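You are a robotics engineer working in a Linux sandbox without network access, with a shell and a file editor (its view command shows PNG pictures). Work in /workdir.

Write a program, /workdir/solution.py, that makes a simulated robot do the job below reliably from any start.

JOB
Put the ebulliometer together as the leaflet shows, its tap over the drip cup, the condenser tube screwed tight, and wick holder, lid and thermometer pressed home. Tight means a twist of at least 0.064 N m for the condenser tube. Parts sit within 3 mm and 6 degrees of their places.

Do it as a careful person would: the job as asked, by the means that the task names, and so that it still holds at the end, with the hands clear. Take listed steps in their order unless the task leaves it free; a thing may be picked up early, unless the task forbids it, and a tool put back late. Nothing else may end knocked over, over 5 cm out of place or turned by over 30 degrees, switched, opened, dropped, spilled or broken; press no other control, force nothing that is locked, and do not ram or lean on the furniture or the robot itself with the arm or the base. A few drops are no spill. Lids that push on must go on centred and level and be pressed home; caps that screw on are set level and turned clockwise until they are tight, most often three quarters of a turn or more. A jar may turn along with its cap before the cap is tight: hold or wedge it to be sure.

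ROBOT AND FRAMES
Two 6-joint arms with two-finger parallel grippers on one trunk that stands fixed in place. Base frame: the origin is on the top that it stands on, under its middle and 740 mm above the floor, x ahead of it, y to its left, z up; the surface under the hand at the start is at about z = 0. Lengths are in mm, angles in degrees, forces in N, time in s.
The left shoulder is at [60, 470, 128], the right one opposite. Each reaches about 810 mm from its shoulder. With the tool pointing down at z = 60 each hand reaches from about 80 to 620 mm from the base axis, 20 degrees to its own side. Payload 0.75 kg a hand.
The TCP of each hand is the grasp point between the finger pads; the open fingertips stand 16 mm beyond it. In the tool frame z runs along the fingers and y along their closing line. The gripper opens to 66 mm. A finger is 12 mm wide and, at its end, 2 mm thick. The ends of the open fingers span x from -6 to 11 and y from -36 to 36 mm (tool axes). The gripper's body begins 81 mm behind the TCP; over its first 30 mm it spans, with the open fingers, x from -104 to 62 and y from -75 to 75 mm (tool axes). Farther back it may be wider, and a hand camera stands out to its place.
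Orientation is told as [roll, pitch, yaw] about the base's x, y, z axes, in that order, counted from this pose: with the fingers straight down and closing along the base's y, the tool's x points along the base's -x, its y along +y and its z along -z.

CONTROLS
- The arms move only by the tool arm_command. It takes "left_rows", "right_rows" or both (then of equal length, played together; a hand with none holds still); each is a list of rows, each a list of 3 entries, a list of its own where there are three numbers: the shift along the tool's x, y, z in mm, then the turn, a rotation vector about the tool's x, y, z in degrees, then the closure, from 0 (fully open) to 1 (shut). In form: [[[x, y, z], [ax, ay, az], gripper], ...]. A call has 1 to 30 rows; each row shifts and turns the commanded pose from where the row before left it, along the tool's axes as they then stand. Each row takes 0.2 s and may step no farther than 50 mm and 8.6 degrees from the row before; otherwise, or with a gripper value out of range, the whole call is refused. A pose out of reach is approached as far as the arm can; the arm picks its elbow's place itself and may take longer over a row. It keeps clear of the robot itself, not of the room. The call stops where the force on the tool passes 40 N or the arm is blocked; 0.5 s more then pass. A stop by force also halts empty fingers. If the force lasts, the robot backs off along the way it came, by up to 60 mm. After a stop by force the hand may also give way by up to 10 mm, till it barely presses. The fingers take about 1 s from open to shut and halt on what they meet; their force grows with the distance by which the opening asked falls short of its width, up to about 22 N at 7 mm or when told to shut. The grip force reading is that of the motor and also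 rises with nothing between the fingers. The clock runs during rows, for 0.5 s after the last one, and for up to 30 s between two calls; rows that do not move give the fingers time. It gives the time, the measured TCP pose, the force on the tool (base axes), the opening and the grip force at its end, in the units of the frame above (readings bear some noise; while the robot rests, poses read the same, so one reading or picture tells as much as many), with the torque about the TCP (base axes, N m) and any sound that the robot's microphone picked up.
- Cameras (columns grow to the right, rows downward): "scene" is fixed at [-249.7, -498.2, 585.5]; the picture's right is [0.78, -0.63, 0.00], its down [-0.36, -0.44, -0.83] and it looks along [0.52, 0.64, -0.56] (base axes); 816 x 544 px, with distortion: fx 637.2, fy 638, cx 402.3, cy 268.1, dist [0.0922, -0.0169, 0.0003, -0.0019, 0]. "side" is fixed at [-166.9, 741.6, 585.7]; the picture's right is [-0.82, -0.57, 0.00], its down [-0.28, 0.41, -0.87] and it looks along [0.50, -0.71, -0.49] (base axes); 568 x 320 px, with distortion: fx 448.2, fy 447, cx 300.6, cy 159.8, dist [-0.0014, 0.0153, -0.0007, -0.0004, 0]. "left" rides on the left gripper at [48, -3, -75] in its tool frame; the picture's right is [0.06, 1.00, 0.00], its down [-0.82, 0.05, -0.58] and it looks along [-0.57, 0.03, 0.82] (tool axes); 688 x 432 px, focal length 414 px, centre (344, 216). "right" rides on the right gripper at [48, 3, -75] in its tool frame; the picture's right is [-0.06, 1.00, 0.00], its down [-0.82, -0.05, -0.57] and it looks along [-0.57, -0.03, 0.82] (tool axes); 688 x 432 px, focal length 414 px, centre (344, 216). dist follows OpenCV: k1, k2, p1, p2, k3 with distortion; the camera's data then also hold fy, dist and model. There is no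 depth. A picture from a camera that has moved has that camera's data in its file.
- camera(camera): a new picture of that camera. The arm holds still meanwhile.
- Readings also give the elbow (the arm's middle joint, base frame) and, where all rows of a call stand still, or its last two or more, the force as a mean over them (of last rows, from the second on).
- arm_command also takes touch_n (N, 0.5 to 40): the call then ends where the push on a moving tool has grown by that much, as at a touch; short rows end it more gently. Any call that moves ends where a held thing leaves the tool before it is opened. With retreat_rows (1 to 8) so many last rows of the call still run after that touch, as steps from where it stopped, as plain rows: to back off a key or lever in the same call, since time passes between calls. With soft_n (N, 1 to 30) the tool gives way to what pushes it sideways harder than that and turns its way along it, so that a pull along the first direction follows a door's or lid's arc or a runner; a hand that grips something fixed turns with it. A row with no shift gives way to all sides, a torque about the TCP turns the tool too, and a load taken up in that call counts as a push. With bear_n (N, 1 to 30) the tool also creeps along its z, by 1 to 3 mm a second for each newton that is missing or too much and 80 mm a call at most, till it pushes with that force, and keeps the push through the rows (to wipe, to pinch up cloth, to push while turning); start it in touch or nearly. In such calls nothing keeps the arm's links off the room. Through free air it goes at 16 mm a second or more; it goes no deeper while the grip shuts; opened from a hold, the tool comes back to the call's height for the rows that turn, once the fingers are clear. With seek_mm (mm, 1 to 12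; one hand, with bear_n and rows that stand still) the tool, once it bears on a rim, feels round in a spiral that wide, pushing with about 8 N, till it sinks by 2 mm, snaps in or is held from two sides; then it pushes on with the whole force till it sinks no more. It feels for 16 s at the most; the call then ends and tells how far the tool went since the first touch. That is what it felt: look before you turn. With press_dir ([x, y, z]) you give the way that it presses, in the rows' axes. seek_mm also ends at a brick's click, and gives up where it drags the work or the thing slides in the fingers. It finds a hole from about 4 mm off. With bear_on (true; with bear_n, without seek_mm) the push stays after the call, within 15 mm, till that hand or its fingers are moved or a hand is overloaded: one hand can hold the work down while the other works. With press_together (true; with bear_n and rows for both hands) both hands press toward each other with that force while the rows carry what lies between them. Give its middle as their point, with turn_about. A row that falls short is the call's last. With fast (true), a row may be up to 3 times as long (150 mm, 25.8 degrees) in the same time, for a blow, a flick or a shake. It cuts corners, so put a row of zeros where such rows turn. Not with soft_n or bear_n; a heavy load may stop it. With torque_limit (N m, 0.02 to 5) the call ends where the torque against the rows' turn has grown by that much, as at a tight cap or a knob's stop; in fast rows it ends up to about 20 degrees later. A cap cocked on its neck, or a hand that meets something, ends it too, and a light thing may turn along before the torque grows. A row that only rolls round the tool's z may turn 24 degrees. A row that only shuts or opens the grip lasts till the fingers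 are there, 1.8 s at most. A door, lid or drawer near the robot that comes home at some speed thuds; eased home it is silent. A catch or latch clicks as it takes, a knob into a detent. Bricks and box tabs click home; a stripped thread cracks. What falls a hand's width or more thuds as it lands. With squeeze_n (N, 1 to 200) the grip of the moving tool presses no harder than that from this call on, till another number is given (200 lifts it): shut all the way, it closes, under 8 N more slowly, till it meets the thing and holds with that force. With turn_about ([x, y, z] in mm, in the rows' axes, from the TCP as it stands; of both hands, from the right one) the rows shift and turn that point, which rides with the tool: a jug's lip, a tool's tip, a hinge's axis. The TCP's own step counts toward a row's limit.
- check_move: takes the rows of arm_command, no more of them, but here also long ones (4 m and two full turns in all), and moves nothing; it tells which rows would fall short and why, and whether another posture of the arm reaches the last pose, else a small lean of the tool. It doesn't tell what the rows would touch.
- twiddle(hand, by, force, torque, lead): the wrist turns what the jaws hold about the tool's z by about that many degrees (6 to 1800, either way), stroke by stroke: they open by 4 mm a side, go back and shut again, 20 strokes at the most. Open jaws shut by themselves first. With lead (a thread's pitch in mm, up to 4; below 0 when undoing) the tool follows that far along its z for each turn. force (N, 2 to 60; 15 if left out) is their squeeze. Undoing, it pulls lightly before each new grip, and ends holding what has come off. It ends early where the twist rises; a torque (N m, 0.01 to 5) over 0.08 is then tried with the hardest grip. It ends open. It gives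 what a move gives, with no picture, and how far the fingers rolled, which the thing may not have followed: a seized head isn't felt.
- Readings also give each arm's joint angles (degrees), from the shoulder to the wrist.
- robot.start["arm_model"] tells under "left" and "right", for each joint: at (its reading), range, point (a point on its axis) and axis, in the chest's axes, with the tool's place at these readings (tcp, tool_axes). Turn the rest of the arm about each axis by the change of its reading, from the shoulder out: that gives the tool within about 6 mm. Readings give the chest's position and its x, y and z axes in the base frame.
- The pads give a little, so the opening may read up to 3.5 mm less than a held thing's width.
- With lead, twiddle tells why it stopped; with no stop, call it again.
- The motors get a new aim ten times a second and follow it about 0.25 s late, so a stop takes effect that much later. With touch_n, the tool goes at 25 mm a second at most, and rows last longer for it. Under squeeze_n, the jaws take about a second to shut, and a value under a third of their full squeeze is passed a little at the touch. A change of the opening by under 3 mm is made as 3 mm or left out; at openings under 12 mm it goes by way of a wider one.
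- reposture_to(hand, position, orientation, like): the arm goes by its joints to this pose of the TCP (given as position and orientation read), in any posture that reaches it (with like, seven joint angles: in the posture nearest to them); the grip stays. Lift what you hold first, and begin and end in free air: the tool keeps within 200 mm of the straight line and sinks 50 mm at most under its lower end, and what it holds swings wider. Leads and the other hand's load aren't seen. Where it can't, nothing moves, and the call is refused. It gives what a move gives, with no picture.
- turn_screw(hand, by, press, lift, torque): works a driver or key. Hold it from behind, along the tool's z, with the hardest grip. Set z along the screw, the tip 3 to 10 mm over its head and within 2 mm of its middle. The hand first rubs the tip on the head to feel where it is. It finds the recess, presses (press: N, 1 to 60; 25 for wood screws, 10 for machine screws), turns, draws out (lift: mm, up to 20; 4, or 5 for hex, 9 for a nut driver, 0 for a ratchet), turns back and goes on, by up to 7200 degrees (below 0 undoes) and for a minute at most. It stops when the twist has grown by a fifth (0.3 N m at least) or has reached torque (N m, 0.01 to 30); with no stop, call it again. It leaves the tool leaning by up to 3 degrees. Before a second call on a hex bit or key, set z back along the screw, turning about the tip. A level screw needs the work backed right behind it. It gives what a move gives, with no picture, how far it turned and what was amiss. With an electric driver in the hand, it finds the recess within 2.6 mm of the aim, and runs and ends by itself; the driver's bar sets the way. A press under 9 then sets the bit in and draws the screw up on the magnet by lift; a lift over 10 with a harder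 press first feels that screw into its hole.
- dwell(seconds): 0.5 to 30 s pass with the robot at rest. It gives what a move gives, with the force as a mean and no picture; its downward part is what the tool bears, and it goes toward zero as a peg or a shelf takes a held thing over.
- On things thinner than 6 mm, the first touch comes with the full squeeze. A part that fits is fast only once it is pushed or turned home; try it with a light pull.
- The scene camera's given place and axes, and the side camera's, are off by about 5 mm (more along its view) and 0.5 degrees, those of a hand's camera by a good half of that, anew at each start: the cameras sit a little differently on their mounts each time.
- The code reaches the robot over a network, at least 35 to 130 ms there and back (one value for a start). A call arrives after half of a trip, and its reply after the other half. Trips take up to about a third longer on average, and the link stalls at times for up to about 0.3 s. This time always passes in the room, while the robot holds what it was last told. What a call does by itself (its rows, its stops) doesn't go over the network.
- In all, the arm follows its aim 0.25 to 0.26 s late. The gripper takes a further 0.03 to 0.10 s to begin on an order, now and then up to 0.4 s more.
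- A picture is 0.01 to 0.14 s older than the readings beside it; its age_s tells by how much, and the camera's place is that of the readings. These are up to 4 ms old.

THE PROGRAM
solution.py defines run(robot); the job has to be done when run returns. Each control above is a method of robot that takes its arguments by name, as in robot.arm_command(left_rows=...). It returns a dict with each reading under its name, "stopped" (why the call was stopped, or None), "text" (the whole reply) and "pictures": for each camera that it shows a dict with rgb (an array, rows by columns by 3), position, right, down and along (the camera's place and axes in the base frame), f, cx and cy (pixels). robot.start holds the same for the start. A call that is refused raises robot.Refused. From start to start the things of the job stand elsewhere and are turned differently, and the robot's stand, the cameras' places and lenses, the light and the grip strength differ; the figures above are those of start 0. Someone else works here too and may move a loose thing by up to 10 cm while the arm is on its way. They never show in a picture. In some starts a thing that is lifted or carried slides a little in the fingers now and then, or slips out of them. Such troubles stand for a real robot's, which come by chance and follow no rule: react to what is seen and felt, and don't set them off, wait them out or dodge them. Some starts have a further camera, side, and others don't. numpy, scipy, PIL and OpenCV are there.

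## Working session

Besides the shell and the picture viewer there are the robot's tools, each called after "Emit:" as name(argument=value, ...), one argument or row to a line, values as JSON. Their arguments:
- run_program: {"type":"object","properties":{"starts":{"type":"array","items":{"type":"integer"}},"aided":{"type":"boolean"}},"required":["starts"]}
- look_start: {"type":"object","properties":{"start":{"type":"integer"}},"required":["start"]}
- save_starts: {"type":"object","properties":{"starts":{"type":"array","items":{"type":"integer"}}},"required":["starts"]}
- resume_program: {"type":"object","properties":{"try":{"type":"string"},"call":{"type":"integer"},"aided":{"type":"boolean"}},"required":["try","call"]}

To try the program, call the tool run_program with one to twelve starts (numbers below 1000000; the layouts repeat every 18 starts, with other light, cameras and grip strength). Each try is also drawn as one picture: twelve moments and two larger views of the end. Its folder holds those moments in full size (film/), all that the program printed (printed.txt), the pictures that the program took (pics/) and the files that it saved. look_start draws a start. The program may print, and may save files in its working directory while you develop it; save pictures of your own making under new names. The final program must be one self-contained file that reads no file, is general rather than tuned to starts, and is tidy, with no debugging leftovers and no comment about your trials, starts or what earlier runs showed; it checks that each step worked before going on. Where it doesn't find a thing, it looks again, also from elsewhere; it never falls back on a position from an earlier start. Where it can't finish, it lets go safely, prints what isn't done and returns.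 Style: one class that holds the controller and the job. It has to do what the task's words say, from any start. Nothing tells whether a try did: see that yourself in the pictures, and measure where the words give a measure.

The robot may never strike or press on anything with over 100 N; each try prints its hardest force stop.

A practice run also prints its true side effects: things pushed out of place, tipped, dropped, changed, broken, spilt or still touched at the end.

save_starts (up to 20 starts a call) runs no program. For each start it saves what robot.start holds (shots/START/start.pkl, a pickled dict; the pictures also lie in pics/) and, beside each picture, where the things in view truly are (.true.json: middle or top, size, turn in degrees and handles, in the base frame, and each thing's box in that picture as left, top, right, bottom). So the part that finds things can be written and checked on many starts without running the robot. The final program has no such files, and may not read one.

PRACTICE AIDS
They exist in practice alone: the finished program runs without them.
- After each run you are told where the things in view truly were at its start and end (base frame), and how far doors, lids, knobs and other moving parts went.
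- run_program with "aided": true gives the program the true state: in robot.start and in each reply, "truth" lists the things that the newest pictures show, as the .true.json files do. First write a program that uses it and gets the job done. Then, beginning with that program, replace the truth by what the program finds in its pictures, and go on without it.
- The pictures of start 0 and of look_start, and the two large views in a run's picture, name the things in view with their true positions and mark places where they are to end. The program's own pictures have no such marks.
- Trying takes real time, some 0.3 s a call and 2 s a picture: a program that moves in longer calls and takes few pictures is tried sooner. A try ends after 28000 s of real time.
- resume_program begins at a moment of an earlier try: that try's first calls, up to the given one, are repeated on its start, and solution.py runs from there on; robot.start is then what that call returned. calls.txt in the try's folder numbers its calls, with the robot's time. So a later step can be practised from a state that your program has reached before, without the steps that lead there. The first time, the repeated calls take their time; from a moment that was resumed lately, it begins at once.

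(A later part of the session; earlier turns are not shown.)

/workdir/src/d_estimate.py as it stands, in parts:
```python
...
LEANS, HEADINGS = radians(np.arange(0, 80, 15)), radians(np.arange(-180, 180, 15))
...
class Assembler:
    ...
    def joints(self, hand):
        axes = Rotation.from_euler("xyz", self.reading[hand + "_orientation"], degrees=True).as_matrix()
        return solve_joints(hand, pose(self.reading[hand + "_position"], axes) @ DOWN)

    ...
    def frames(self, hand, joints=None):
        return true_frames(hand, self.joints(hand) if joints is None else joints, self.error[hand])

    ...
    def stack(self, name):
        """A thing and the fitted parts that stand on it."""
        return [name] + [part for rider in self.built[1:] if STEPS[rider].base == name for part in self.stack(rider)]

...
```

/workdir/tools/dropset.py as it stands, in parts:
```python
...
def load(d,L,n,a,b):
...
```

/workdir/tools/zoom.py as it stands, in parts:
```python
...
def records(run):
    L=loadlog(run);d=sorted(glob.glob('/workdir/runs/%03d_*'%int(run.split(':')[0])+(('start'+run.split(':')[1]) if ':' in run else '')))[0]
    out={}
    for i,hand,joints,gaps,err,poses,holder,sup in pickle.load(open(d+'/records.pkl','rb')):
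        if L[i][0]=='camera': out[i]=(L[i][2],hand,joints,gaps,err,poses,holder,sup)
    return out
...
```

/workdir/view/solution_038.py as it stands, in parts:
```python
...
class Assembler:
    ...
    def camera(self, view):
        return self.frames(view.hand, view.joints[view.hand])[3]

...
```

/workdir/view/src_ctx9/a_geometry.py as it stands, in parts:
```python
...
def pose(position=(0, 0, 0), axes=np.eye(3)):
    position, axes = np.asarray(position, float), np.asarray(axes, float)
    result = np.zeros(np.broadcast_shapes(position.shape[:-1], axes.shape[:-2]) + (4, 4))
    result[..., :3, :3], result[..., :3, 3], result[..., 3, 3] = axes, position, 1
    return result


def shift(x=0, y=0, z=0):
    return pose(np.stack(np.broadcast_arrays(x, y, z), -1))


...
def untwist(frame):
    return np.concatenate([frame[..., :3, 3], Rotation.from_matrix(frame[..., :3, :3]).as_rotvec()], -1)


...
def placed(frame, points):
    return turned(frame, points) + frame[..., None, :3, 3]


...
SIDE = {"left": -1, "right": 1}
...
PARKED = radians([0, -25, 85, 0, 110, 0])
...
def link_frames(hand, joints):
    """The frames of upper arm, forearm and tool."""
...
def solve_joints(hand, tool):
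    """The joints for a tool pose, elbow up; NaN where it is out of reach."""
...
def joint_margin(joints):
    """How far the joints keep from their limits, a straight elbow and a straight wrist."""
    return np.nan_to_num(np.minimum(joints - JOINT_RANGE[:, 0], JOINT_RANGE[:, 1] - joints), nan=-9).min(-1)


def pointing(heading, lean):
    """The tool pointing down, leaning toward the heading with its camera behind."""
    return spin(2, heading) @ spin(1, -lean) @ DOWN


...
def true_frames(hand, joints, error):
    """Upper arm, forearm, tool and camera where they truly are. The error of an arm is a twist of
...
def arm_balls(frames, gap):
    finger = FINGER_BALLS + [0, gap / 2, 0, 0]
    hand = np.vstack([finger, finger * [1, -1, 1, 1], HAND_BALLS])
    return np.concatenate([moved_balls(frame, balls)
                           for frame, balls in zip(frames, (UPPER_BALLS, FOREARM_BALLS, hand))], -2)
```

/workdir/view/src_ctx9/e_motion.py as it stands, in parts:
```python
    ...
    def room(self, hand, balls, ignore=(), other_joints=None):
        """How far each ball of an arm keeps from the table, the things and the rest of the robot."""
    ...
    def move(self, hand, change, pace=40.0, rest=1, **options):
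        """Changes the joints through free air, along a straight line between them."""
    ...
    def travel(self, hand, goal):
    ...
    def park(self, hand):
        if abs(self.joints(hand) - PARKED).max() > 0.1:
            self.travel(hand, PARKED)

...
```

```bash
cd /workdir && cat src/b_shapes.py; cat build.sh; cat exp/full.py; ls exp tools
```

```text
# ---------------------------------------------------------------- shapes
# An edge is a row of samples (point, direction, radius). With a radius, the point lies on the axis
# of a cylinder and the sample stands for one side of its outline.

def ring(radius, z, at=(0, 0), gap=0.0):
    count = int(12 + 1.3 * radius)
    angle = gap - np.pi / 2 + (np.arange(count) + 0.5) / count * 2 * (np.pi - gap)
    cos, sin, zero = np.cos(angle), np.sin(angle), np.zeros(count)
    return np.c_[at[0] + radius * cos, at[1] + radius * sin, z + zero, -sin, cos, zero, zero]


def line(start, end, radius=0.0, step=4.0):
    start, end = np.array(start, float), np.array(end, float)
    count = int(norm(end - start) / step) + 2
    points = start + (np.arange(count)[:, None] + 0.5) / count * (end - start)
    return np.c_[points, np.tile([*unit(end - start), radius], (count, 1))]


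def rod(start, end, radius):
    return np.vstack([line(start, end, radius), line(start, end, -radius)])


def wall(radius, bottom, top, at=(0, 0), flare=0.0):
    samples = rod([*at, bottom], [*at, top], radius)
    samples[:, 6] *= 1 + flare * (samples[:, 2] - bottom) / (top - bottom) / radius
    return samples


def outline(corners, radius=0.0, step=6.0):
    return np.vstack([line(a, b, radius, step) for a, b in zip(corners, [*corners[1:], corners[0]])])


def rectangle(half_x, low_y, high_y, z):
    return [(-half_x, low_y, z), (half_x, low_y, z), (half_x, high_y, z), (-half_x, high_y, z)]


def pipe(outer, bottom, top, inner=-1.0, at=(0, 0), gap=0.0):
    """An upright solid of revolution; gap is the half angle of a slot that faces -y."""
    return (*at, inner, outer, bottom, top, gap)


def block(low, high, *cuts):
    """A box as planes (normal, offset), less what further planes cut off."""
    return np.vstack([np.c_[np.eye(3), high], -np.c_[np.eye(3), low], *cuts])


def shape(edges, pipes=(), blocks=(), round_=True):
    samples = np.vstack(edges)
    ends = [samples[:, :3]] + [[(x, y, z0), (x, y, z1)] for x, y, _, _, z0, z1, _ in pipes]
    points = np.vstack(ends)
    centre = (points.min(0) + points.max(0)) / 2
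    balls = [(x, y, z, 1.1 * outer) for x, y, _, outer, bottom, top, _ in pipes
             for z in np.linspace(bottom, top, 2 * int((top - bottom) / max(outer, 8)) + 3)[1::2]]
    balls += [(*(planes[:3, 3] - planes[3:6, 3]) / 2, norm(planes[:3, 3] + planes[3:6, 3]) / 2) for planes in blocks]
    return SimpleNamespace(samples=samples, pipes=pipes, blocks=blocks, balls=np.array(balls), round=round_,
                           centre=centre, radius=norm(points - centre, axis=1).max() + 5, height=points[:, 2].max())


def finger_shape(gap):
    edges = [((8.15, 0, 15.8), (-1.6, 0, 15.8)), ((-1.6, 0, 15.8), (-22.7, 5.8, -42)),
             ((8.15, 1.9, 15.8), (14.6, 15.8, -16))]
    return shape([line(*((np.array(edge) + [0, gap / 2, 0]) * [1, side, 1]), step=2)
                  for edge in edges for side in (1, -1)])


# The origin of a part is the bottom of its axis; slot, tap and the foot's small ring lie toward -y.
SLOT = radians(17.7)
SMALL_RING, BRASS_PORT, STEEL_PORT = (0, -62), (-13, 0), (19, 0)
SHAPES = {
    "foot": shape(
        [outline(rectangle(58.7, -88.7, 48.7, 9), 6.3), ring(23.55, 26.3), ring(20.5, 23.7), ring(24.75, 15),
         ring(20.6, 23, SMALL_RING), ring(16.3, 20.8, SMALL_RING), ring(20.35, 14.9, SMALL_RING),
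         outline(rectangle(6, -33.8, -24.8, 25.6), step=4)],
        [pipe(24.6, 14, 21, 20.8), pipe(23.5, 21, 23.4, 20.8), pipe(23.5, 23.4, 26, 22.1),
         pipe(20.2, 14, 20.2, 17, SMALL_RING), pipe(20.6, 20.2, 23, 19.3, SMALL_RING)],
        [block((-63, -93, 0), (63, 53, 13)), block((-6, -33.8, 13), (6, -24.8, 25.6))], False),
    "rack": shape(
        [outline(rectangle(95, -25, 25, 34)), outline(rectangle(95.3, -25.3, 25.3, 4.5))]
        + [line((x, y, 4), (x, y, 34)) for x in (-95, 95) for y in (-25, 25)],
        blocks=[block((-95, -25, 0), (95, 25, 34))], round_=False),
    "leaflet": shape(
        [outline([(-210, -95.5, 0), (210, -95.5, 0), (210, 57.5, 263), (-210, 57.5, 263)], step=12)],
        blocks=[block((-210, -95, 0), (210, 96, 265), (0, -0.866, 0.5, 82))], round_=False),
    "lamp": shape(
        [ring(19, 17.1), ring(16, 21.9), ring(9.45, 21.8), ring(9.55, 33.8), ring(6.55, 33.9), ring(5.4, 31.9),
         ring(18.95, 1), wall(18.95, 2, 17), wall(9.35, 22, 34)],
        [pipe(17.7, 0, 1), pipe(18.7, 1, 17), pipe(16, 17, 21.7), pipe(9.3, 21.7, 32, 5.6), pipe(9.3, 32, 33.8, 6.5)]),
    "cup": shape(
        [ring(16.5, 38), ring(14.4, 38), ring(14.65, 0.1), wall(14.7, 0, 38, flare=1.8)],
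        [pipe(14.6, 0, 10), pipe(15.3, 10, 24), pipe(16.2, 24, 38, 14.4)]),
    "wick": shape(
        [ring(9.4, 20.4), ring(8.5, 22), ring(9.3, 11), ring(2.05, 29), ring(3, 22), ring(4.9, 1.9), ring(3.8, 0.4),
         wall(9.25, 11.4, 20), wall(3, 22, 28), wall(4.9, 2, 11)],
        [pipe(3.8, 0.4, 1.9), pipe(4.9, 1.9, 11), pipe(9.3, 11, 20.4), pipe(8.5, 20.4, 22), pipe(3, 22, 27.9)]),
    "chimney": shape(
        [ring(radius, z, gap=SLOT) for radius in (28.7, 26) for z in (0, 74.5)] + [wall(28.7, 0, 74.5)]
        + [line(foot, foot + 74.5 * Z) for radius in (28.7, 26) for side in (1, -1)
           for foot in [radius * np.array([side * np.sin(SLOT), -np.cos(SLOT), 0])]],
        [pipe(28.55, 0, 74.5, 26, gap=SLOT)], round_=False),
    "boiler": shape(
        [ring(29.4, 69.7), ring(27.45, 72.8), ring(29.4, 17.6), ring(21.7, -0.3),
         wall(29.3, 18, 69.3), wall(24.8, 5, 15),
         ring(9.5, 86.7, BRASS_PORT), ring(6.6, 86.9, BRASS_PORT), ring(9.4, 72.7, BRASS_PORT),
         ring(8.25, 92.7, STEEL_PORT), ring(5.6, 92.9, STEEL_PORT), ring(8.05, 72.7, STEEL_PORT),
         wall(9.35, 73, 87, BRASS_PORT), wall(8.05, 73, 93, STEEL_PORT),
         rod((0, -30, 11.1), (0, -54, 11.1), 4.85), rod((-10, -58.2, 28), (10, -58.2, 28), 2.5)],
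        [pipe(21, 0, 4), pipe(25, 4, 17), pipe(29.1, 17, 69.5), pipe(27.5, 69.5, 72.7),
         pipe(9.35, 72.7, 86.7, 6.6, BRASS_PORT), pipe(8.05, 72.7, 92.7, 5.6, STEEL_PORT)],
        [block((-3, -62, 8), (3, -25, 14)), block((-12, -60, 26), (12, -56.5, 30))], False),
    "tube": shape(
        [ring(11, 26.5), ring(11.35, 12.8), ring(5, 102.3), ring(3.4, 104.5), ring(5, 26.6), ring(4.9, 2.5),
         ring(3.6, 0.7), wall(12.1, 14, 25), wall(4.9, 27, 102), wall(4.9, 3, 12)],
        [pipe(3.6, 0.7, 2.5), pipe(4.9, 2.5, 12.8), pipe(11.3, 12.8, 25.5), pipe(11, 25.5, 26.5),
         pipe(4.9, 26.5, 102.3)]),
    "jacket": shape(
        [ring(18, 62.2), ring(14.7, 62.2), ring(17.95, 0), ring(6.5, 0), wall(17.85, 0, 62)],
        [pipe(17.85, 0, 3, 5.5), pipe(17.85, 3, 62.2, 14.7)]),
    "lid": shape(
        [ring(21.5, 12.9), ring(5.65, 13), ring(21.3, 0), ring(18.4, 0), wall(21.4, 0, 12.9)],
        [pipe(21.3, 0, 8, 18.4), pipe(21.3, 8, 12.9, 5.7)]),
    "thermometer": shape(
        [ring(7.55, 32.9), ring(6.3, 34.5), ring(7.5, 18.4), ring(3.4, 176.6), ring(2.2, 0.8), wall(7.45, 18.4, 32.9),
         wall(3.7, 35, 176), wall(3.35, 3, 18)],
        [pipe(3.4, 3, 18.4), pipe(7.4, 18.4, 32.9), pipe(3.7, 32.9, 176.6)]),
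}


def step(base, seat, entry, arrival, tips, width, squeeze=200, press=0, rest=2.5):
    """How a part goes on its base. It is brought to the arrival first, its fit begins at the height of
    entry, and it stands by itself below that of rest, all from its seat. The fingertips take it at the
    height of tips, where it has this width. A part that snaps in is pressed with this force at least."""
    return SimpleNamespace(base=base, seat=shift(*seat), entry=entry, arrival=shift(*arrival), tips=tips, width=width,
                           squeeze=squeeze, press=press, rest=rest)


STEPS = {
    "lamp": step("foot", (0, 0, 14.7), 11.4, (0, 0, 40), 24.5, 18.6),
    "cup": step("foot", (*SMALL_RING, 14.7), 8.3, (0, 0, 45), 18, 32, squeeze=12),
    "wick": step("lamp", (0, 0, 23), 11.1, (0, 0, 40), 12.5, 18.3, press=24, rest=6.5),
    "chimney": step("foot", (0, 0, 15), 11.4, (0, 0, 85), 48, 57.3),
    "boiler": step("chimney", (0, 0, 57.1), 17, (0, 0, 50), 46, 58.4),
    "tube": step("boiler", (*BRASS_PORT, 74.6), 12.6, (0, 0, 40), 65, 9.6, rest=7.1),
    "jacket": step("tube", (0, 0, 26.3), 76.1, (0, 0, 108), 36, 35.8),
    "lid": step("jacket", (0, 0, 54.3), 14, (0, 0, 58), 2.5, 43, press=16, rest=5),
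    "thermometer": step("boiler", (*STEEL_PORT, 74.6), 18.4, (30, 0, 35), 112, 7, press=12, rest=9),
}


def resting(name, tilt, roll=0):
    """The pose of a part that rests on the table, tilted and rolled by so many degrees."""
    frame = spin(1, radians(tilt)) @ spin(2, radians(roll))
    return shift(z=-placed(frame, SHAPES[name].samples[:, :3])[:, 2].min()) @ frame


SLENDER = ("tube", "thermometer")  # these cannot stand by themselves
FOOT_TOP, RACK_TOP = 14.7, 34.0
# How a part may come to rest when it falls: its tilts on the table, first flat on its side; its tilts
# where it leans on something; its rolls; and the heights of the tops on which it may lie.
FALLS = {
    "lamp": ((90, 122), (20, 35, 105), [0], [FOOT_TOP]),
    "cup": ((87.5, 180), (22, 68, 105), [0], [FOOT_TOP]),
    "wick": ((90, 63), [110], [0], [FOOT_TOP, RACK_TOP]),
    "chimney": ([90], (15, 78, 102), (-90, 90), []),
    "boiler": ((90, 128), [], (0, -60, -120, -180), []),
    "tube": ([95], (60, 70, 80, 110), [0], [FOOT_TOP, RACK_TOP]),
    "jacket": ((90, 180), (70, 80, 100, 110), [0], [FOOT_TOP]),
    "lid": ((90, 180), (20, 160), [0], [FOOT_TOP]),
    "thermometer": ([91.5], (70, 77, 84, 98, 105), [0], [FOOT_TOP, RACK_TOP]),
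}
TOPPLED = {name: [resting(name, tilt, roll) for tilt in tilts for roll in rolls]
           for name, (tilts, _, rolls, _) in FALLS.items()}
PROPPED = {name: [resting(name, tilt, roll) for tilt in tilts for roll in rolls]
           + [shift(z=top) @ rest for top in tops for rest in TOPPLED[name] + [np.eye(4)] * (name not in SLENDER)]
           for name, (_, tilts, rolls, tops) in FALLS.items()}


def edge_points(samples, eye):
    """Where the edge samples lie for an eye at this place."""
    points, directions, radius = samples[:, :3], samples[:, 3:6], samples[:, 6:]
    toward = eye - points
    toward -= (toward * directions).sum(-1, keepdims=True) * directions
    ratio = np.minimum(abs(radius) / np.maximum(norm(toward, axis=-1, keepdims=True), 1e-9), 1)
    toward = unit(toward)
    return points + radius * np.sqrt(1 - ratio ** 2) * np.cross(directions, toward) + abs(radius) * ratio * toward


def hidden_by_shape(form, points, eye, skin=0.25):
    """Which points the solids of a shape hide from the eye."""
    sight = eye - points + 1e-9
    hidden = np.zeros(len(points), bool)
    for x, y, inner, outer, bottom, top, gap in form.pipes:
        start, way = points[:, :2] - (x, y), sight[:, :2]
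        a, b = (way * way).sum(1), (start * way).sum(1)
        root = np.sqrt(np.maximum(b * b - a * ((start * start).sum(1) - (outer - skin) ** 2), 0))
        faces = (np.array([[bottom + skin], [top - skin]]) - points[:, 2]) / sight[:, 2]
        enter = np.maximum((-b - root) / a, faces.min(0)).clip(0)
        leave = np.minimum((-b + root) / a, faces.max(0)).clip(None, 1)
        for along in (enter, leave):
            u, v = (start + along[:, None] * way).T
            hidden |= (leave > enter) & (np.hypot(u, v) > inner + skin) & (np.arctan2(abs(u), -v) >= 1.03 * gap)
    for planes in form.blocks:
        rate = sight @ planes[:, :3].T
        along = (planes[:, 3] - skin - points @ planes[:, :3].T) / rate
        hidden |= np.where(rate > 0, along, 1).min(1) > np.where(rate < 0, along, 0).max(1)
    return hidden


def hidden_by_balls(balls, points, eye):
    """Which balls (columns) hide which points (rows) from the eye."""
    sight, centres = points - eye, balls[:, :3] - eye
    squares = (sight * sight).sum(1, keepdims=True)
    products = sight @ centres.T
    along = (products / squares).clip(0, 1)
    return (centres * centres).sum(1) - 2 * along * products + along * along * squares < balls[:, 3] ** 2


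def distance_to_shape(form, points):
    distance = np.full(points.shape[:-1], np.inf)
    for x, y, _, outer, bottom, top, _ in form.pipes:
        aside = np.hypot(points[..., 0] - x, points[..., 1] - y) - outer
        above = np.maximum(points[..., 2] - top, bottom - points[..., 2])
        distance = np.minimum(distance, np.hypot(aside.clip(0), above.clip(0)) + np.maximum(aside, above).clip(None, 0))
    for planes in form.blocks:
        distance = np.minimum(distance, (points @ planes[:, :3].T - planes[:, 3]).max(-1))
    return distance


#!/bin/bash
# build.sh [experiment file]
cd /workdir
if [ -n "$1" ]; then cat src/[a-y]_*.py tools/devlib.py tools/dev.py "$1" > solution.py; else
python3 - <<'PY'
import glob,re
s=''.join(open(f).read() for f in sorted(glob.glob('src/[a-z]_*.py')))
s=s.replace('    def note(self, *words):\n        pass\n','')
s=re.sub(r'\n *self\.note\(.*','',s)
s=re.sub(r'\n{4,}','\n\n\n',s)
open('solution.py','w').write(s.rstrip()+'\n')
PY
fi
python3 -m py_compile solution.py
def experiment(A,R):
    s=A.survey
    def survey(): s();R.notes.clear();R.notes.append('#0 survey '+' '.join('%s %.0f'%(n[:4],norm((tpose(R.truth[n])-A.poses[n])[:3,3])) for n in A.poses if n in R.truth));A.drawing=2;A.lost and print('lost',A.lost);checkpoint(A,'survey')
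    A.survey=survey;A.assemble()
exp:
anew.py
base.py
base2.py
centre.py
drop.py
drops.py
e1.py
e2.py
e3.py
e4.py
faults.py
full.py
full2.py
rim.py
slips.py
stale.py

tools:
armfit.py
ba.py
ba2.py
centre.py
close.py
conf.py
core.py
crop.py
dev.py
devlib.py
dimfit.py
dims.json
drops.py
dropset.py
ed.py
elbows.py
final.py
grab.py
jumps.py
kin.py
layouts.py
leaf.py
low.py
medians.py
mkset.py
moves.py
moves2.py
natdrops.py
notes.py
ov.py
ovm.py
p127.py
parts.py
places.py
plot.py
propped.py
r107.py
r112.py
r112b.py
r112c.py
rect.py
refit.py
sheet.py
sheet2.py
stiff.py
sv.py
t1.py
t10.py
t11.py
t2.py
t3.py
t4.py
t5.py
t5b.py
t6.py
t7.py
t8.py
t9.py
tight.py
trace.py
truth.py
vis.py
whole.py
yaws.py
yawtrace.py
zoom.py
```

```bash
cd /workdir && cat tools/rect.py; cat runs/038_start326/pics/000_scene.json; cat runs/038_start326/pics/000_side.json; cat tools/devlib.py | head -60; cat tools/dev.py
```

```text
import sys;sys.path.insert(0,'tools')
from ba import *
def rect(v,T,o,ex,ey,xr,yr,sc):
    x,y=np.meshgrid(np.arange(xr[0],xr[1],1/sc),np.arange(yr[1],yr[0],-1/sc))
    X=np.array(o)+x[...,None]*np.array(ex)+y[...,None]*np.array(ey);u=v.proj(app(inv(v.T)@T,X)).astype(np.float32)
    im=cv2.remap((255*(v.rgb[...,::-1]/255.)**.7).astype(np.uint8),u[...,0],u[...,1],cv2.INTER_CUBIC)
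    for gx in range(int(np.ceil(xr[0]/10))*10,xr[1],10):
        cv2.putText(im,str(gx),(int((gx-xr[0])*sc)-8,12),0,.35,(255,255,0),1)
        for gy in range(int(np.ceil(yr[0]/10))*10,yr[1],10):
            cv2.drawMarker(im,(int((gx-xr[0])*sc),int((yr[1]-gy)*sc)),(255,255,0),0,5)
            cv2.putText(im,str(gy),(0,int((yr[1]-gy)*sc)+4),0,.35,(255,255,0),1)
    return im
if __name__=='__main__':
    L,V=load('runs/003_start0');D,O,Ts=pickle.load(open('view/ba.pkl','rb'))
    for v,T in zip(V,Ts): v.T=T
    g=lambda v,n:O[key(n,v.W[n])]
    a=np.hstack([rect(V[k],g(V[k],'foot'),[0,0,z],[1,0,0],[0,1,0],(-70,70),(-85,85),4) for k,z in((0,22),(4,22),(10,12))])
    b=np.hstack([rect(V[k],g(V[k],'boiler'),[0,0,0],ex,[0,0,1],(-70,35),(-10,100),4) for k,ex in((20,[0,1,0]),(21,[0,1,0]),(19,[0,1,0]),(26,[0,1,0]))])
    cv2.imwrite('view/a.png',np.vstack([a,b]))
{"position": [-260.4, -452.9, 666.3], "right": [0.6563, -0.7545, 0.0], "down": [-0.4853, -0.4221, -0.7657], "along": [0.5778, 0.5025, -0.6431], "f": 594.9, "cx": 402.3, "cy": 268.1, "fy": 595.7, "dist": [0.0922, -0.0169, 0.0003, -0.0019, 0], "model": "radial", "age_s": 0.036}{"position": [-625.7, 981.5, 1095.5], "right": [-0.7563, -0.6542, 0.0], "down": [-0.3993, 0.4616, -0.7921], "along": [0.5182, -0.5991, -0.6103], "f": 448.2, "cx": 300.6, "cy": 159.8, "fy": 447.0, "dist": [-0.0014, 0.0153, -0.0007, -0.0004, 0], "model": "radial", "age_s": 0.018}TN={'ebulliometer foot':'foot','spirit lamp':'lamp','slotted chimney':'chimney','copper boiler':'boiler','cooling jacket':'jacket','drip cup':'cup','wick holder':'wick','condenser tube':'tube','jacket lid':'lid','thermometer':'thermometer','thermometer holder':'rack','ebulliometer leaflet':'leaflet'}
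def tpose(t):
    n=TN[t['name']];return pose([*t['centre'][:2],t['foot_top_z'][0]])@spin(2,radians(t['yaw']))@shift(y={'boiler':17,'foot':20}.get(n,0))
def draw(A,v,sc=1.5,flip=True):
    rgb=(v.colour@inv(OPPONENT.T)).clip(0,255);im=(255*(rgb[...,::-1]/255.)**.75).astype(np.uint8)
    im[~v.free,0]=np.maximum(im[~v.free,0],110);im=cv2.resize(im,None,fx=sc,fy=sc,interpolation=cv2.INTER_CUBIC);cam=A.frames(v.hand,v.joints[v.hand])[3]
    for n in A.poses:
        M=inv(cam)@A.where(n,v.joints);P,D=A.visible_edges(v,n,M)
        for q in project(v,placed(M,P)): cv2.circle(im,tuple(np.rint(((q+.5)*sc-.5)*8).astype(int)),7,(255,0,255),-1,cv2.LINE_AA,3)
    return np.ascontiguousarray(im[::-1,::-1]) if flip else im
def sheet(ims,cols=2,out='/workdir/view/a.png'):
    ims=list(ims);ims+=[0*ims[0]]*(-len(ims)%cols);cv2.imwrite(out,np.vstack([np.hstack(ims[i:i+cols]) for i in range(0,len(ims),cols)]))


# ======== development harness
import pickle as _pk, time as _time, traceback as _tb, sys as _sys, os as _os
np.set_printoptions(precision=1,suppress=True,linewidth=200)
class Logged:
    def __init__(s,robot): s.r=robot;s.start=robot.start;s.Refused=robot.Refused;s.log=[('start',{},robot.start)];s.truth={};s.note(robot.start);s.base=0;s.notes=[]
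    def note(s,r):
        for t in r.get('truth') or []:
            if t['name'] in TN: s.truth[TN[t['name']]]=t
    def __getattr__(s,k):
        def call(**a):
            r=getattr(s.r,k)(**a);s.note(r);c=dict(r)
            if c.get('pictures'): c['pictures']={h:{**p,'rgb':cv2.imencode('.png',p['rgb'])[1]} for h,p in c['pictures'].items()}
            s.log.append((k,a,c))
            if r.get('stopped') or r.get('heard'): s.notes.append('#%d STOP %s HEARD %s'%(s.n(),r.get('stopped'),r.get('heard')))
            return r
        return call
    def n(s): return s.base+len(s.log)-1
    def save(s): _pk.dump(s.log,open('log.pkl','wb'));open('notes.txt','w').write('\n'.join(s.notes)+'\n')
def state_of(A):
    return _pk.dumps({k:v for k,v in vars(A).items() if k not in('robot','reading') and not callable(v)})
def checkpoint(A,label):
    R=A.robot;open('state_%d.pkl'%R.n(),'wb').write(state_of(A));R.notes.append('#%d CHECKPOINT %s'%(R.n(),label))
def resume(A,path):
    vars(A).update(_pk.load(open('/workdir/runs/'+path,'rb')));A.robot.base=int(path.split('_')[-1][:-4])
def true_misfit(R,n):
    b=STEPS[n].base
    if n not in R.truth or b not in R.truth: return ''
    o=inv(tpose(R.truth[b])@STEPS[n].seat)@tpose(R.truth[n]);d=(tpose(R.truth[n])-tpose(R.truth[b])@STEPS[n].seat)[:3,3]
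    return 'T%s tilt %s yaw %.0f'%(d,R.truth[n]['tilt'],np.degrees(np.arctan2(o[1,0],o[0,0])))
def note(A,what,n,x=None):
    if what=='CHECKPOINT': return checkpoint(A,str(A.built))
    R=A.robot;h=A.holder.get(n);s='#%d %.0fs %s %s '%(R.n(),_time.time()-R.t0,what,n)
    if what=='plan': s+='%s lean %.0f price %.1f way %s'%(x.hand,np.degrees(np.arctan2(x.grip[2,0],-x.grip[2,2])),x.price,x.way) if x.price<np.inf else 'NONE'
    elif n in STEPS and n in A.poses and STEPS[n].base in A.poses:
        m=A.misfit(n);s+='w%s a%s sd %.2f '%(A.seat(n)[:3,:3]@m[:3],np.degrees(m[3:]),A.doubt(A.misfit_slopes(n)))
        if what in('feed','bear'): s+='x %.1f '%x
        else: s+=true_misfit(R,n)+(' '+(x if isinstance(x,str) else str(np.round(x,2).tolist())) if x is not None else '')
        if h: s+=' F%s gap %.1f'%(np.array(A.reading.get(h+'_mean force') or A.reading[h+'_contact_force']),A.gap(h))
    else: s+=str(x)
    R.notes.append(s);open('notes.txt','w').write('\n'.join(R.notes)+'\n')
Assembler.note=note
_obs=Assembler.observe_all
def observe_all(A,v):
    f=_obs(A,v);R=A.robot
    if isinstance(R,Logged):
        R.notes.append('#%d   view %s '%(R.n(),v.hand[0])+' '.join('%s %.2f/%d'%(n[:4],x.support,x.count) for n,x in f.items() if x))
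        if getattr(A,'drawing',0):
            R.records.append((len(R.log)-1,v.hand,v.joints,v.gaps,{h:e.copy() for h,e in A.error.items()},dict(A.poses),dict(A.holder),{n:x.support for n,x in f.items() if x}))
    return f
Assembler.observe_all=observe_all
def run(robot):
    R=Logged(robot);A=Assembler(R);R.t0=_time.time();R.records=[]
    try: experiment(A,R)
    except Exception: _tb.print_exc(file=_sys.stdout)
    finally:
        R.save();_pk.dump(R.records,open('records.pkl','wb'))
```

View /workdir/runs/038_start326/pics/000_side.png

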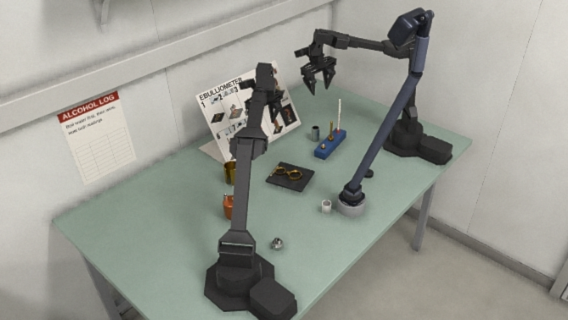

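```bash
cd /workdir && cat tools/sheet2.py | head -30; cat src/c_pictures.py | sed -n 1,70p; ls -d runs/037_* runs/036_*; ls runs/037_start249 | head -30
```

```text
# sheet2.py run t0 t1 : contact sheet of the pictures of an unaided run between two times
import sys,glob,cv2,numpy as np
d=sys.argv[1];t0,t1=map(float,sys.argv[2:4])
cams=[(int(l.split()[0]),float(l.split()[1])) for l in open(d+'/calls.txt') if 'camera' in l]
P=sorted(glob.glob(d+'/pics/*.png'));P=[p for p in P if not p.split('/')[-1].startswith('000')]
print(len(cams),len(P))
sel=[(c,t,p) for (c,t),p in zip(cams[::-1],P[::-1]) if t0<=t<=t1][::-1]
ims=[]
for c,t,p in sel:
    im=cv2.imread(p);im=cv2.resize(im,(516,324),interpolation=cv2.INTER_AREA);cv2.putText(im,'%d %.0fs %s'%(c,t,p.split('/')[-1]),(4,16),0,0.55,(0,0,255),2);ims.append(im)
while len(ims)%3: ims.append(ims[0]*0)
cv2.imwrite('view/sheet.png',np.vstack([np.hstack(ims[i:i+3]) for i in range(0,len(ims),3)]))
# ---------------------------------------------------------------- pictures

DIRECTIONS = 12
MODEL_ERROR = 0.17
OPPONENT = np.array([[1 / 3, 1 / 3, 1 / 3], [1.5, -1.5, 0], [0.5, 0.5, -1]], np.float32)
FINGER_HULL = np.array([(8.15, 0, 15.8), (-1.6, 0, 15.8), (8.15, 2, 15.8), (-33, 8.5, -70), (15, 17, -17),
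                        (19, 45, -45), (-20, 90, -75)])


def make_view(picture, hand, joints, gaps):
    """A picture with its edge pixels and, for each edge direction, the distance to the next one."""
    rgb = picture["rgb"].astype(np.float32)
    smooth = cv2.GaussianBlur(rgb, (0, 0), 0.7)
    shades = np.log(cv2.GaussianBlur(rgb, (0, 0), 1.0) + 24) @ OPPONENT.T
    dx, dy = cv2.Sobel(shades, -1, 1, 0, scale=1 / 8), cv2.Sobel(shades, -1, 0, 1, scale=1 / 8)
    xx, xy, yy = (dx * dx).sum(2), (dx * dy).sum(2), (dy * dy).sum(2)
    normal, strength = np.arctan2(2 * xy, xx - yy) / 2, np.sqrt((xx + yy + np.hypot(xx - yy, 2 * xy)) / 2)
    strength *= 100 / max(0.01, 3 * np.median(strength))
    edges = cv2.Canny((strength * np.cos(normal)).astype(np.int16), (strength * np.sin(normal)).astype(np.int16),
                      100, 160, L2gradient=True) > 0
    rows, columns = np.nonzero(edges)
    normal = normal[edges]
    distance = np.ones((DIRECTIONS,) + edges.shape, np.uint8)
    for index, layer in enumerate(distance):
        alike = np.cos(2 * (normal - index * np.pi / DIRECTIONS)) > np.cos(radians(40))
        layer[rows[alike], columns[alike]] = 0
        layer[:] = 4 * cv2.distanceTransform(layer, cv2.DIST_L2, 3).clip(0, 63)
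    return SimpleNamespace(
        hand=hand, joints=joints, gaps=gaps, colour=smooth @ OPPONENT.T, distance=distance,
        edge_pixels=np.c_[columns, rows], edge_normals=normal,
        free=np.pad(np.ones(np.subtract(edges.shape, 8), bool), 4),
        focal=picture["f"], centre=np.array([picture["cx"], picture["cy"]]) - 0.5)


def project(view, points):
    return points[..., :2] / np.maximum(points[..., 2:], 1e-3) * view.focal + view.centre


def pixel_index(view, pixels):
    height, width = view.free.shape
    return (pixels[..., 1] + 0.5).clip(0, height - 1).astype(int), (pixels[..., 0] + 0.5).clip(0, width - 1).astype(int)


def mask_fingers(view, mount):
    mask = np.zeros(view.free.shape, np.uint8)
    for side in (1, -1):
        corners = (FINGER_HULL + [0, view.gaps[view.hand] / 2, 0]) * [1, side, 1]
        cv2.fillConvexPoly(mask, cv2.convexHull(project(view, placed(inv(mount), corners)).astype(np.int32)), 1)
    view.free &= cv2.dilate(mask, np.ones((15, 15))) == 0


def image_normals(points, directions):
    along = directions[..., :2] * points[..., 2:] - points[..., :2] * directions[..., 2:]
    return along[..., ::-1] * [-1, 1]


def edge_support(view, frames, points, directions, tolerance, unseen=0.3):
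    """For each pose in the camera's frame, the share of the edge points that lie on like edges."""
    points, directions = placed(frames, points), turned(frames, directions)
    normals = image_normals(points, directions)
    layer = np.rint(np.arctan2(normals[..., 1], normals[..., 0]) * DIRECTIONS / np.pi).astype(int) % DIRECTIONS
    index = pixel_index(view, project(view, points))
    support = np.exp(-0.5 * (np.arange(256) / 4 / tolerance) ** 2)[view.distance[(layer, *index)]]
    return np.where(view.free[index], support, unseen).mean(-1)


def turn_support(view, frame, points, directions, tolerance):
    """What the picture's edges say for or against these; edges that fall together count as one."""
    seen = placed(frame, points)
    pixels, normals = project(view, seen), unit(image_normals(seen, turned(frame, directions)))
runs/036_start306
runs/036_start307
runs/036_start308
runs/036_start309
runs/036_start310
runs/036_start311
runs/036_start312
runs/036_start313
runs/036_start314
runs/037_start238
runs/037_start239
runs/037_start240
runs/037_start243
runs/037_start246
runs/037_start248
runs/037_start249
runs/037_start251
calls.txt
film
film.png
log.pkl
notes.txt
pics
printed.txt
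records.pkl
solution.py
state_102.pkl
state_159.pkl
state_211.pkl
state_252.pkl
state_301.pkl
state_364.pkl
state_436.pkl
state_499.pkl
state_52.pkl
state_546.pkl
state_599.pkl
state_682.pkl
```

```bash
cd /workdir && cat > tools/plate.py <<'E'
import sys,glob,pickle
exec(''.join(open(f).read() for f in sorted(glob.glob('src/[a-c]_*.py'))))
out={}
for hand,sy in(('left',1),('right',-1)):
  cands=[]
  for d in sorted(glob.glob('runs/037_*'))+sorted(glob.glob('runs/035_*')):
    try: recs=pickle.load(open(d+'/records.pkl','rb'));log=pickle.load(open(d+'/log.pkl','rb'))
    except Exception as e: continue
    for i,h,j,g,err,P,H,S in recs:
        cam=true_frames(h,j[h],err[h])[3]
        pts=np.array([(x,sy*y,10) for x in(-100,0,60,160) for y in(360,400,470)],float)
        q=placed(inv(cam),pts);u=q[:,:2]/q[:,2:]*414+(344,216)
        ok=(q[:,2]>0)&(u[:,0]>0)&(u[:,0]<688)&(u[:,1]>0)&(u[:,1]<432)&((u[:,1]<130)|(abs(u[:,0]-344)<150))
        if ok.sum()>=7: cands.append((ok.sum()-norm(q,axis=1).mean()/80,d,i,h,cam,cv2.imdecode(log[i][2]['pictures'][h]['rgb'],1)))
  cands.sort(key=lambda c:-c[0]);out[hand]=cands[:40];print(hand,len(cands),[(round(c[0],1),c[1][-8:],c[2],c[4][:3,3].round()) for c in cands[:6]])
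pickle.dump(out,open('view/plate.pkl','wb'))
E
python3 tools/plate.py
```

```text
left 343 [(np.float64(5.9), 'start238', 498, array([236., -10., 121.])), (np.float64(5.9), 'start231', 245, array([354., 201., 129.])), (np.float64(5.9), 'start220', 492, array([241., -11., 113.])), (np.float64(5.8), 'start249', 215, array([360., 193., 129.])), (np.float64(5.6), 'start239', 448, array([295.,  36., 225.])), (np.float64(5.6), 'start221', 73, array([355.,  30., 105.]))]
right 639 [(np.float64(7.6), 'start219', 233, array([  73., -117.,  178.])), (np.float64(7.5), 'start255', 234, array([  77., -115.,  180.])), (np.float64(6.9), 'start219', 69, array([ 119., -125.,  118.])), (np.float64(6.8), 'start255', 69, array([ 123., -127.,  125.])), (np.float64(6.8), 'start255', 130, array([207., -87., 177.])), (np.float64(6.8), 'start255', 128, array([207., -86., 177.]))]
```

```bash
cd /workdir && cat > tools/plate2.py <<'E'
import json,cv2,numpy as np,sys
def rect(p,z,xr=(-200,220),yr=(280,620),sc=1.5):
    c=json.load(open(p[:-3]+'json'));im=cv2.imread(p)
    x,y=np.meshgrid(np.arange(xr[0],xr[1],1/sc),np.arange(yr[1],yr[0],-1/sc))
    X=np.stack([x,y,0*x+z],-1)-c['position'];q=X@np.array([c['right'],c['down'],c['along']]).T
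    K=np.array([[c['f'],0,c['cx']],[0,c.get('fy',c['f']),c['cy']],[0,0,1]])
    u=cv2.projectPoints(q.reshape(-1,3),np.zeros(3),np.zeros(3),K,np.array(c.get('dist',[0,0,0,0,0]),float))[0].reshape(*x.shape,2).astype(np.float32)
    im=cv2.remap((255*(im/255.)**.5).astype(np.uint8),u[...,0],u[...,1],cv2.INTER_CUBIC)
    for gx in range(xr[0],xr[1],20):
        if gx%40==0: cv2.putText(im,str(gx),(int((gx-xr[0])*sc)-8,12),0,.35,(0,0,255),1)
        for gy in range(yr[0],yr[1],20):
            cv2.drawMarker(im,(int((gx-xr[0])*sc),int((yr[1]-gy)*sc)),(255,255,0),0,3)
            cv2.putText(im,str(gy),(0,int((yr[1]-gy)*sc)+4),0,.35,(0,0,255),1)
    return im
d='runs/038_start326/pics/'
ims=[rect(d+n+'.png',z) for n,z in(('085_left',10),('123_left',10),('126_left',10),('088_left',10),('000_side',10))]+[rect('start0/pics/000_side.png',10)]
cv2.imwrite('view/a.png',np.vstack([np.hstack(ims[:3]),np.hstack(ims[3:])]))
E
python3 tools/plate2.py
```

```text
(no output)
```

View /workdir/view/a.png

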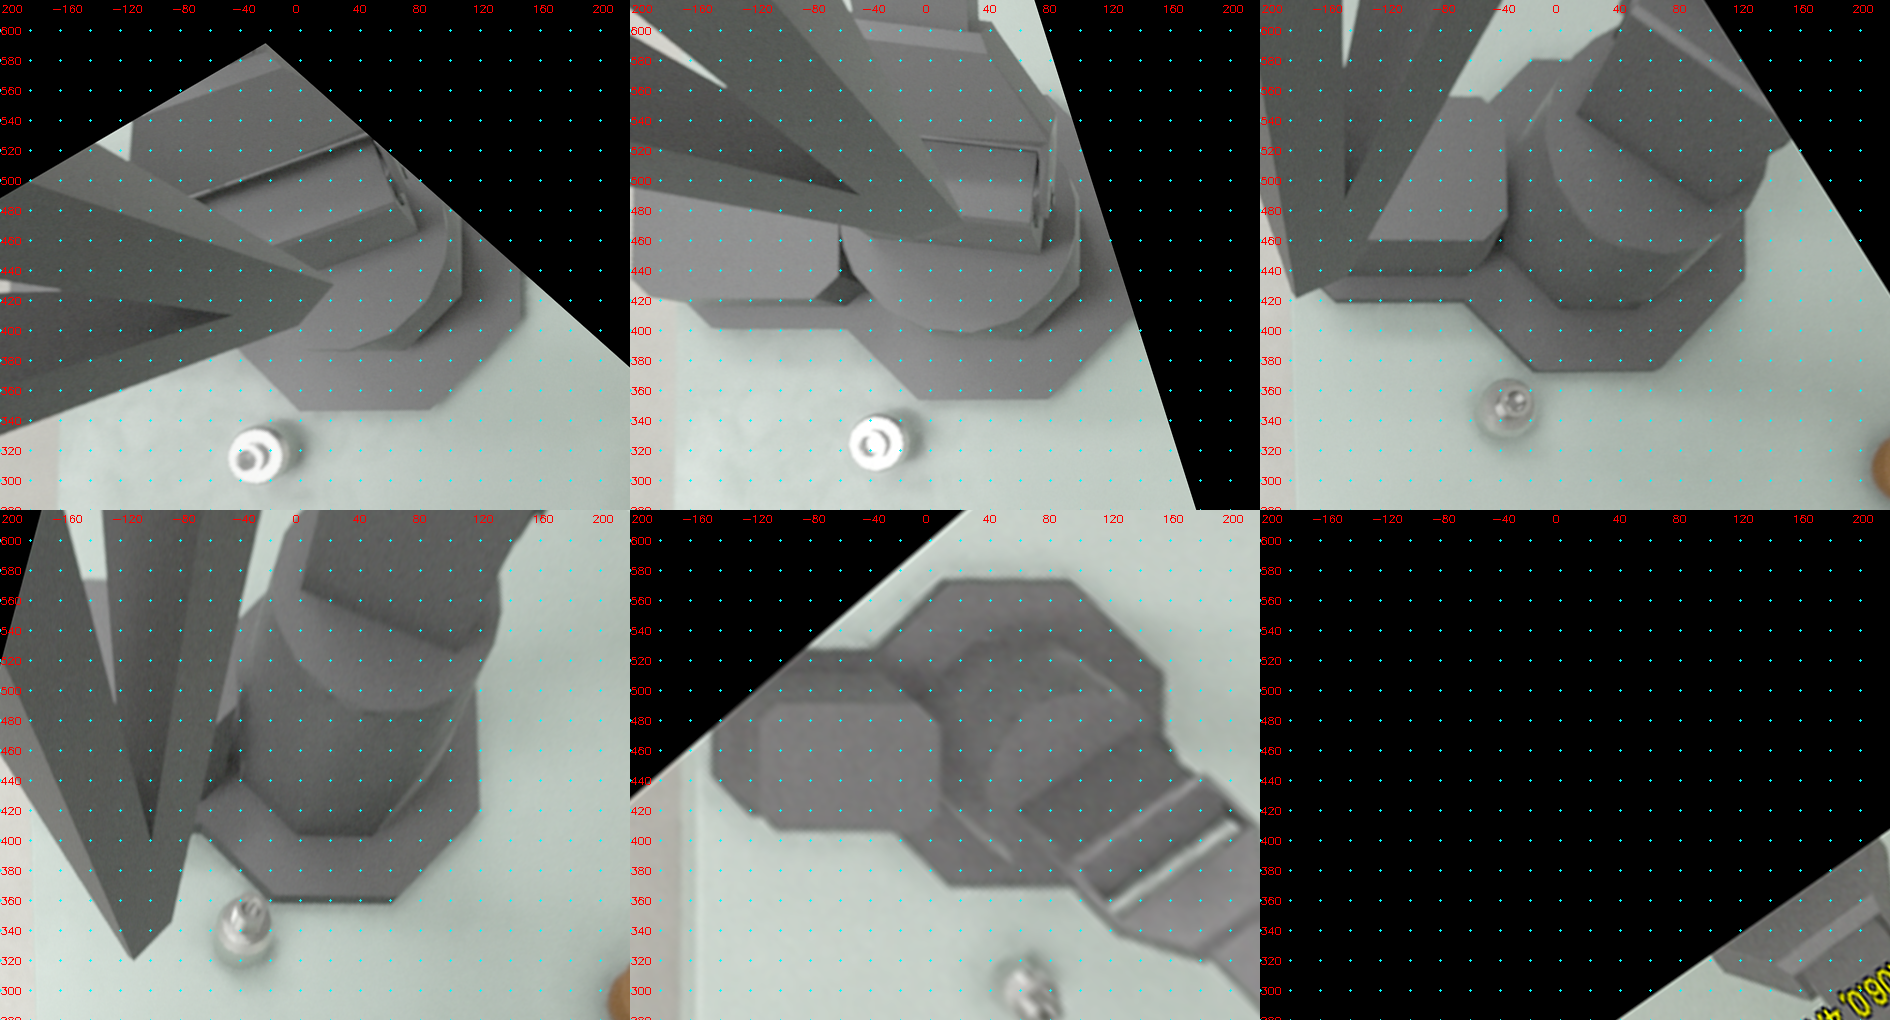

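```bash
cd /workdir && cp solution.py view/solution_038.py && cat > solution.py <<'E'
def run(robot):
    print(robot.start['text'][:900])
    for rows in ([[[0,0,5],[0,0,0],0.38]],[[[0,0,15],[0,0,0],0.38]],[[[0,0,-15],[0,0,0],0.38]],[[[10,0,0],[0,0,0],0.38]],[[[-10,0,0],[0,0,0],0.38]]):
        print(rows,robot.check_move(left_rows=rows)['text'])
    r=robot.arm_command(left_rows=[[[0,0,3],[0,0,0],0.38]]*2+[[[0,0,0],[0,0,0],0.38]])
    print(r['text'][:900])
    robot.camera(camera='left');robot.camera(camera='side')
E
```

```text
(no output)
```

Emit:
resume_program(
  try="038_start326",
  call=117,
)

```text
start 326: the program ran to its end; ended at 245 s after 8 calls; force stops 0; side effects: none; picture: runs/040_start326/film.png
truly, at the start (base frame, mm): ebulliometer foot middle [268.0, 20.0, 13.0], turned 107.0 degrees; spirit lamp middle [69.0, 301.0, 17.0], turned 177.0 degrees; slotted chimney middle [422.0, 172.0, 38.0], turned -158.0 degrees; copper boiler middle [287.0, 284.0, 47.0], turned 26.0 degrees; cooling jacket middle [360.0, -239.0, 31.0], turned 179.0 degrees; drip cup middle [54.0, 71.0, 19.0], turned -73.0 degrees; wick holder middle [269.0, -177.0, 38.0], turned -80.0 degrees; condenser tube middle [280.0, -241.0, 74.0], turned -80.0 degrees; jacket lid middle [59.0, -190.0, 7.0], turned -15.0 degrees; thermometer middle [292.0, -305.0, 105.0], turned -80.0 degrees; thermometer holder middle [280.0, -241.0, 17.0], turned -80.0 degrees; ebulliometer leaflet middle [584.0, -80.0, 133.0], turned -91.0 degrees
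truly, at the end (base frame, mm): ebulliometer foot middle [268.0, 20.0, 13.0], turned 107.0 degrees; spirit lamp middle [-5.0, 342.0, 17.0], turned -177.0 degrees; slotted chimney middle [422.0, 172.0, 38.0], turned -158.0 degrees; copper boiler middle [287.0, 284.0, 47.0], turned 26.0 degrees; cooling jacket middle [360.0, -239.0, 31.0], turned 179.0 degrees; drip cup middle [54.0, 71.0, 19.0], turned -73.0 degrees; wick holder middle [269.0, -177.0, 38.0], turned -80.0 degrees; condenser tube middle [280.0, -241.0, 74.0], turned -80.0 degrees; jacket lid middle [59.0, -190.0, 7.0], turned -15.0 degrees; thermometer middle [292.0, -305.0, 105.0], turned -80.0 degrees; thermometer holder middle [280.0, -241.0, 17.0], turned -80.0 degrees
t_contact_force: [0.7, -0.7, 2.5]
left_ft_torque: [0.14, -0.05, -0.04]
left_finger_gap: 40.6
left_grasp_force: 0.1
left_joint angles: [105.9, -21.7, 0.0, 148.1, 11.6, 64.9, -147.3]
left_elbow: [75.0, 522.9, 429.1]
left hand out of reach, approached as far as the arm can: row 1 (row 1: the arm would meet the robot's body; short by 9.0 mm and 0.0 degrees)
right_position: [283.4, -474.1, 371.9]
right_orientation: [1.2, -9.4, 0.2]
right_contact_force: [0.2, -0.3, 0.0]
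right_ft_torque: [0.0, -0.01, -0.02]
right_finger_gap: 65.9
right_grasp_force: 0.1
right_joint angles: [-2.6, -24.9, 0.0, 86.2, 1.8, 109.4, -2.2]
right_elbow: [-11.9, -467.0, 425.0]
left joints allow a turn about the tool's z of: [20.0, 0.0]
chest position: [0.0, 0.1, 127.9]
chest axes: [[1.0, 0.0, 0.0], [0.0, 1.0, 0.0], [0.0, 0.0, 1.0]]
[[[0, 0, 5], [0, 0, 0], 0.38]] left hand would fall short: row 1 (row 1: the arm would meet the robot's body; short by 4.0 mm and 0.0 degrees; no clear posture reaches the last pose from here; it does with the tool turned by [5.0, -13.0, -4.0] degrees about the base axes)
[[[0, 0, 15], [0, 0, 0], 0.38]] left hand would fall short: row 1 (row 1: the arm would meet the robot's body; short by 15.0 mm and 0.0 degrees; no clear posture reaches the last pose from here; it does with the tool turned by [5.0, -13.0, -4.0] degrees about the base axes)
[[[0, 0, -15], [0, 0, 0], 0.38]] every row is in reach
[[[10, 0, 0], [0, 0, 0], 0.38]] every row is in reach
[[[-10, 0, 0], [0, 0, 0], 0.38]] left hand would fall short: row 1 (row 1: the arm would meet the robot's body; short by 10.0 mm and 0.0 degrees; no clear posture reaches the last pose from here; it does with the tool turned by [5.0, -13.0, -4.0] degrees about the base axes)
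time_s: 245.3
left_position: [-16.1, 336.9, 57.6]
left_orientation: [1.6, -15.1, 112.6]
left_contact_force: [-0.4, -0.2, 3.0]
left_ft_torque: [0.19, -0.05, -0.05]
left_finger_gap: 40.6
left_grasp_force: 0.0
left_joint angles: [105.9, -21.7, 0.0, 148.2, 11.7, 64.8, -147.3]
left_elbow: [75.0, 522.9, 429.1]
right_position: [283.4, -474.1, 371.9]
right_orientation: [1.2, -9.4, 0.2]
right_contact_force: [0.0, -0.2, 0.7]
right_ft_torque: [0.02, 0.01, 0.02]
right_finger_gap: 65.9
right_grasp_force: 0.1
right_joint angles: [-2.6, -24.9, 0.0, 86.2, 1.8, 109.4, -2.2]
right_elbow: [-11.9, -467.0, 425.0]
left joints allow a turn about the tool's z of: [20.0, 0.0]
chest position: [0.0, 0.1, 127.9]
chest axes: [[1.0, 0.0, 0.0], [0.0, 1.0, 0.0], [0.0, 0.0, 1.0]]
```

```bash
cd /workdir && cat > exp/probe.py <<'E'
def experiment(A,R):
    import re
    out=[];rng=np.random.default_rng(1);robot=R.r
    for hand in SIDE: A.move(hand,(PARKED-A.joints(hand))*[0,1,1,1,1,0],rest=0)
    for hand in SIDE: A.park(hand)
    hand='left'
    A.travel(hand,solve_joints(hand,shift(170,260,260)@pointing(radians(60),0)))
    start=link_frames(hand,A.joints(hand))[2];n=0
    while n<900:
        if n%3<2:
            a=rng.uniform(-2.7,0.6);r=rng.uniform(110,200);p=np.array([60+r*np.cos(a),470+r*np.sin(a),rng.uniform(8,60)])
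        else:
            a=rng.uniform(-1.5,2.2);r=rng.uniform(60,150);p=np.array([r*np.cos(a),r*np.sin(a),rng.uniform(8,80)])
        tool=pose(p)@pointing(rng.uniform(-np.pi,np.pi),rng.choice(LEANS))
        q=solve_joints(hand,tool)
        if joint_margin(q)<radians(1.5): continue
        gap=rng.choice([29,40,54,66])
        balls=arm_balls(A.frames(hand,q),gap);room=A.room(hand,balls)
        if not -8<room.min()<45: continue
        up=solve_joints(hand,shift(z=70)@tool)
        if joint_margin(up)<0: continue
        path=np.vstack([np.linspace(A.joints(hand),up,9),q]);tools=link_frames(hand,path)[2]
        rows=[[s[:3].tolist(),np.degrees(s[3:]).tolist(),float(1-gap/66)] for s in untwist(inv(tools[:-1])@tools[1:])]
        try: t=robot.check_move(left_rows=rows)['text']
        except robot.Refused as e: t='REFUSED '+str(e)
        out.append((q,gap,t));n+=1
    _pk.dump(out,open('probe.pkl','wb'))
    for o in out[:12]: print(o[2][:260])
E
./build.sh exp/probe.py
```

```text
(no output)
```

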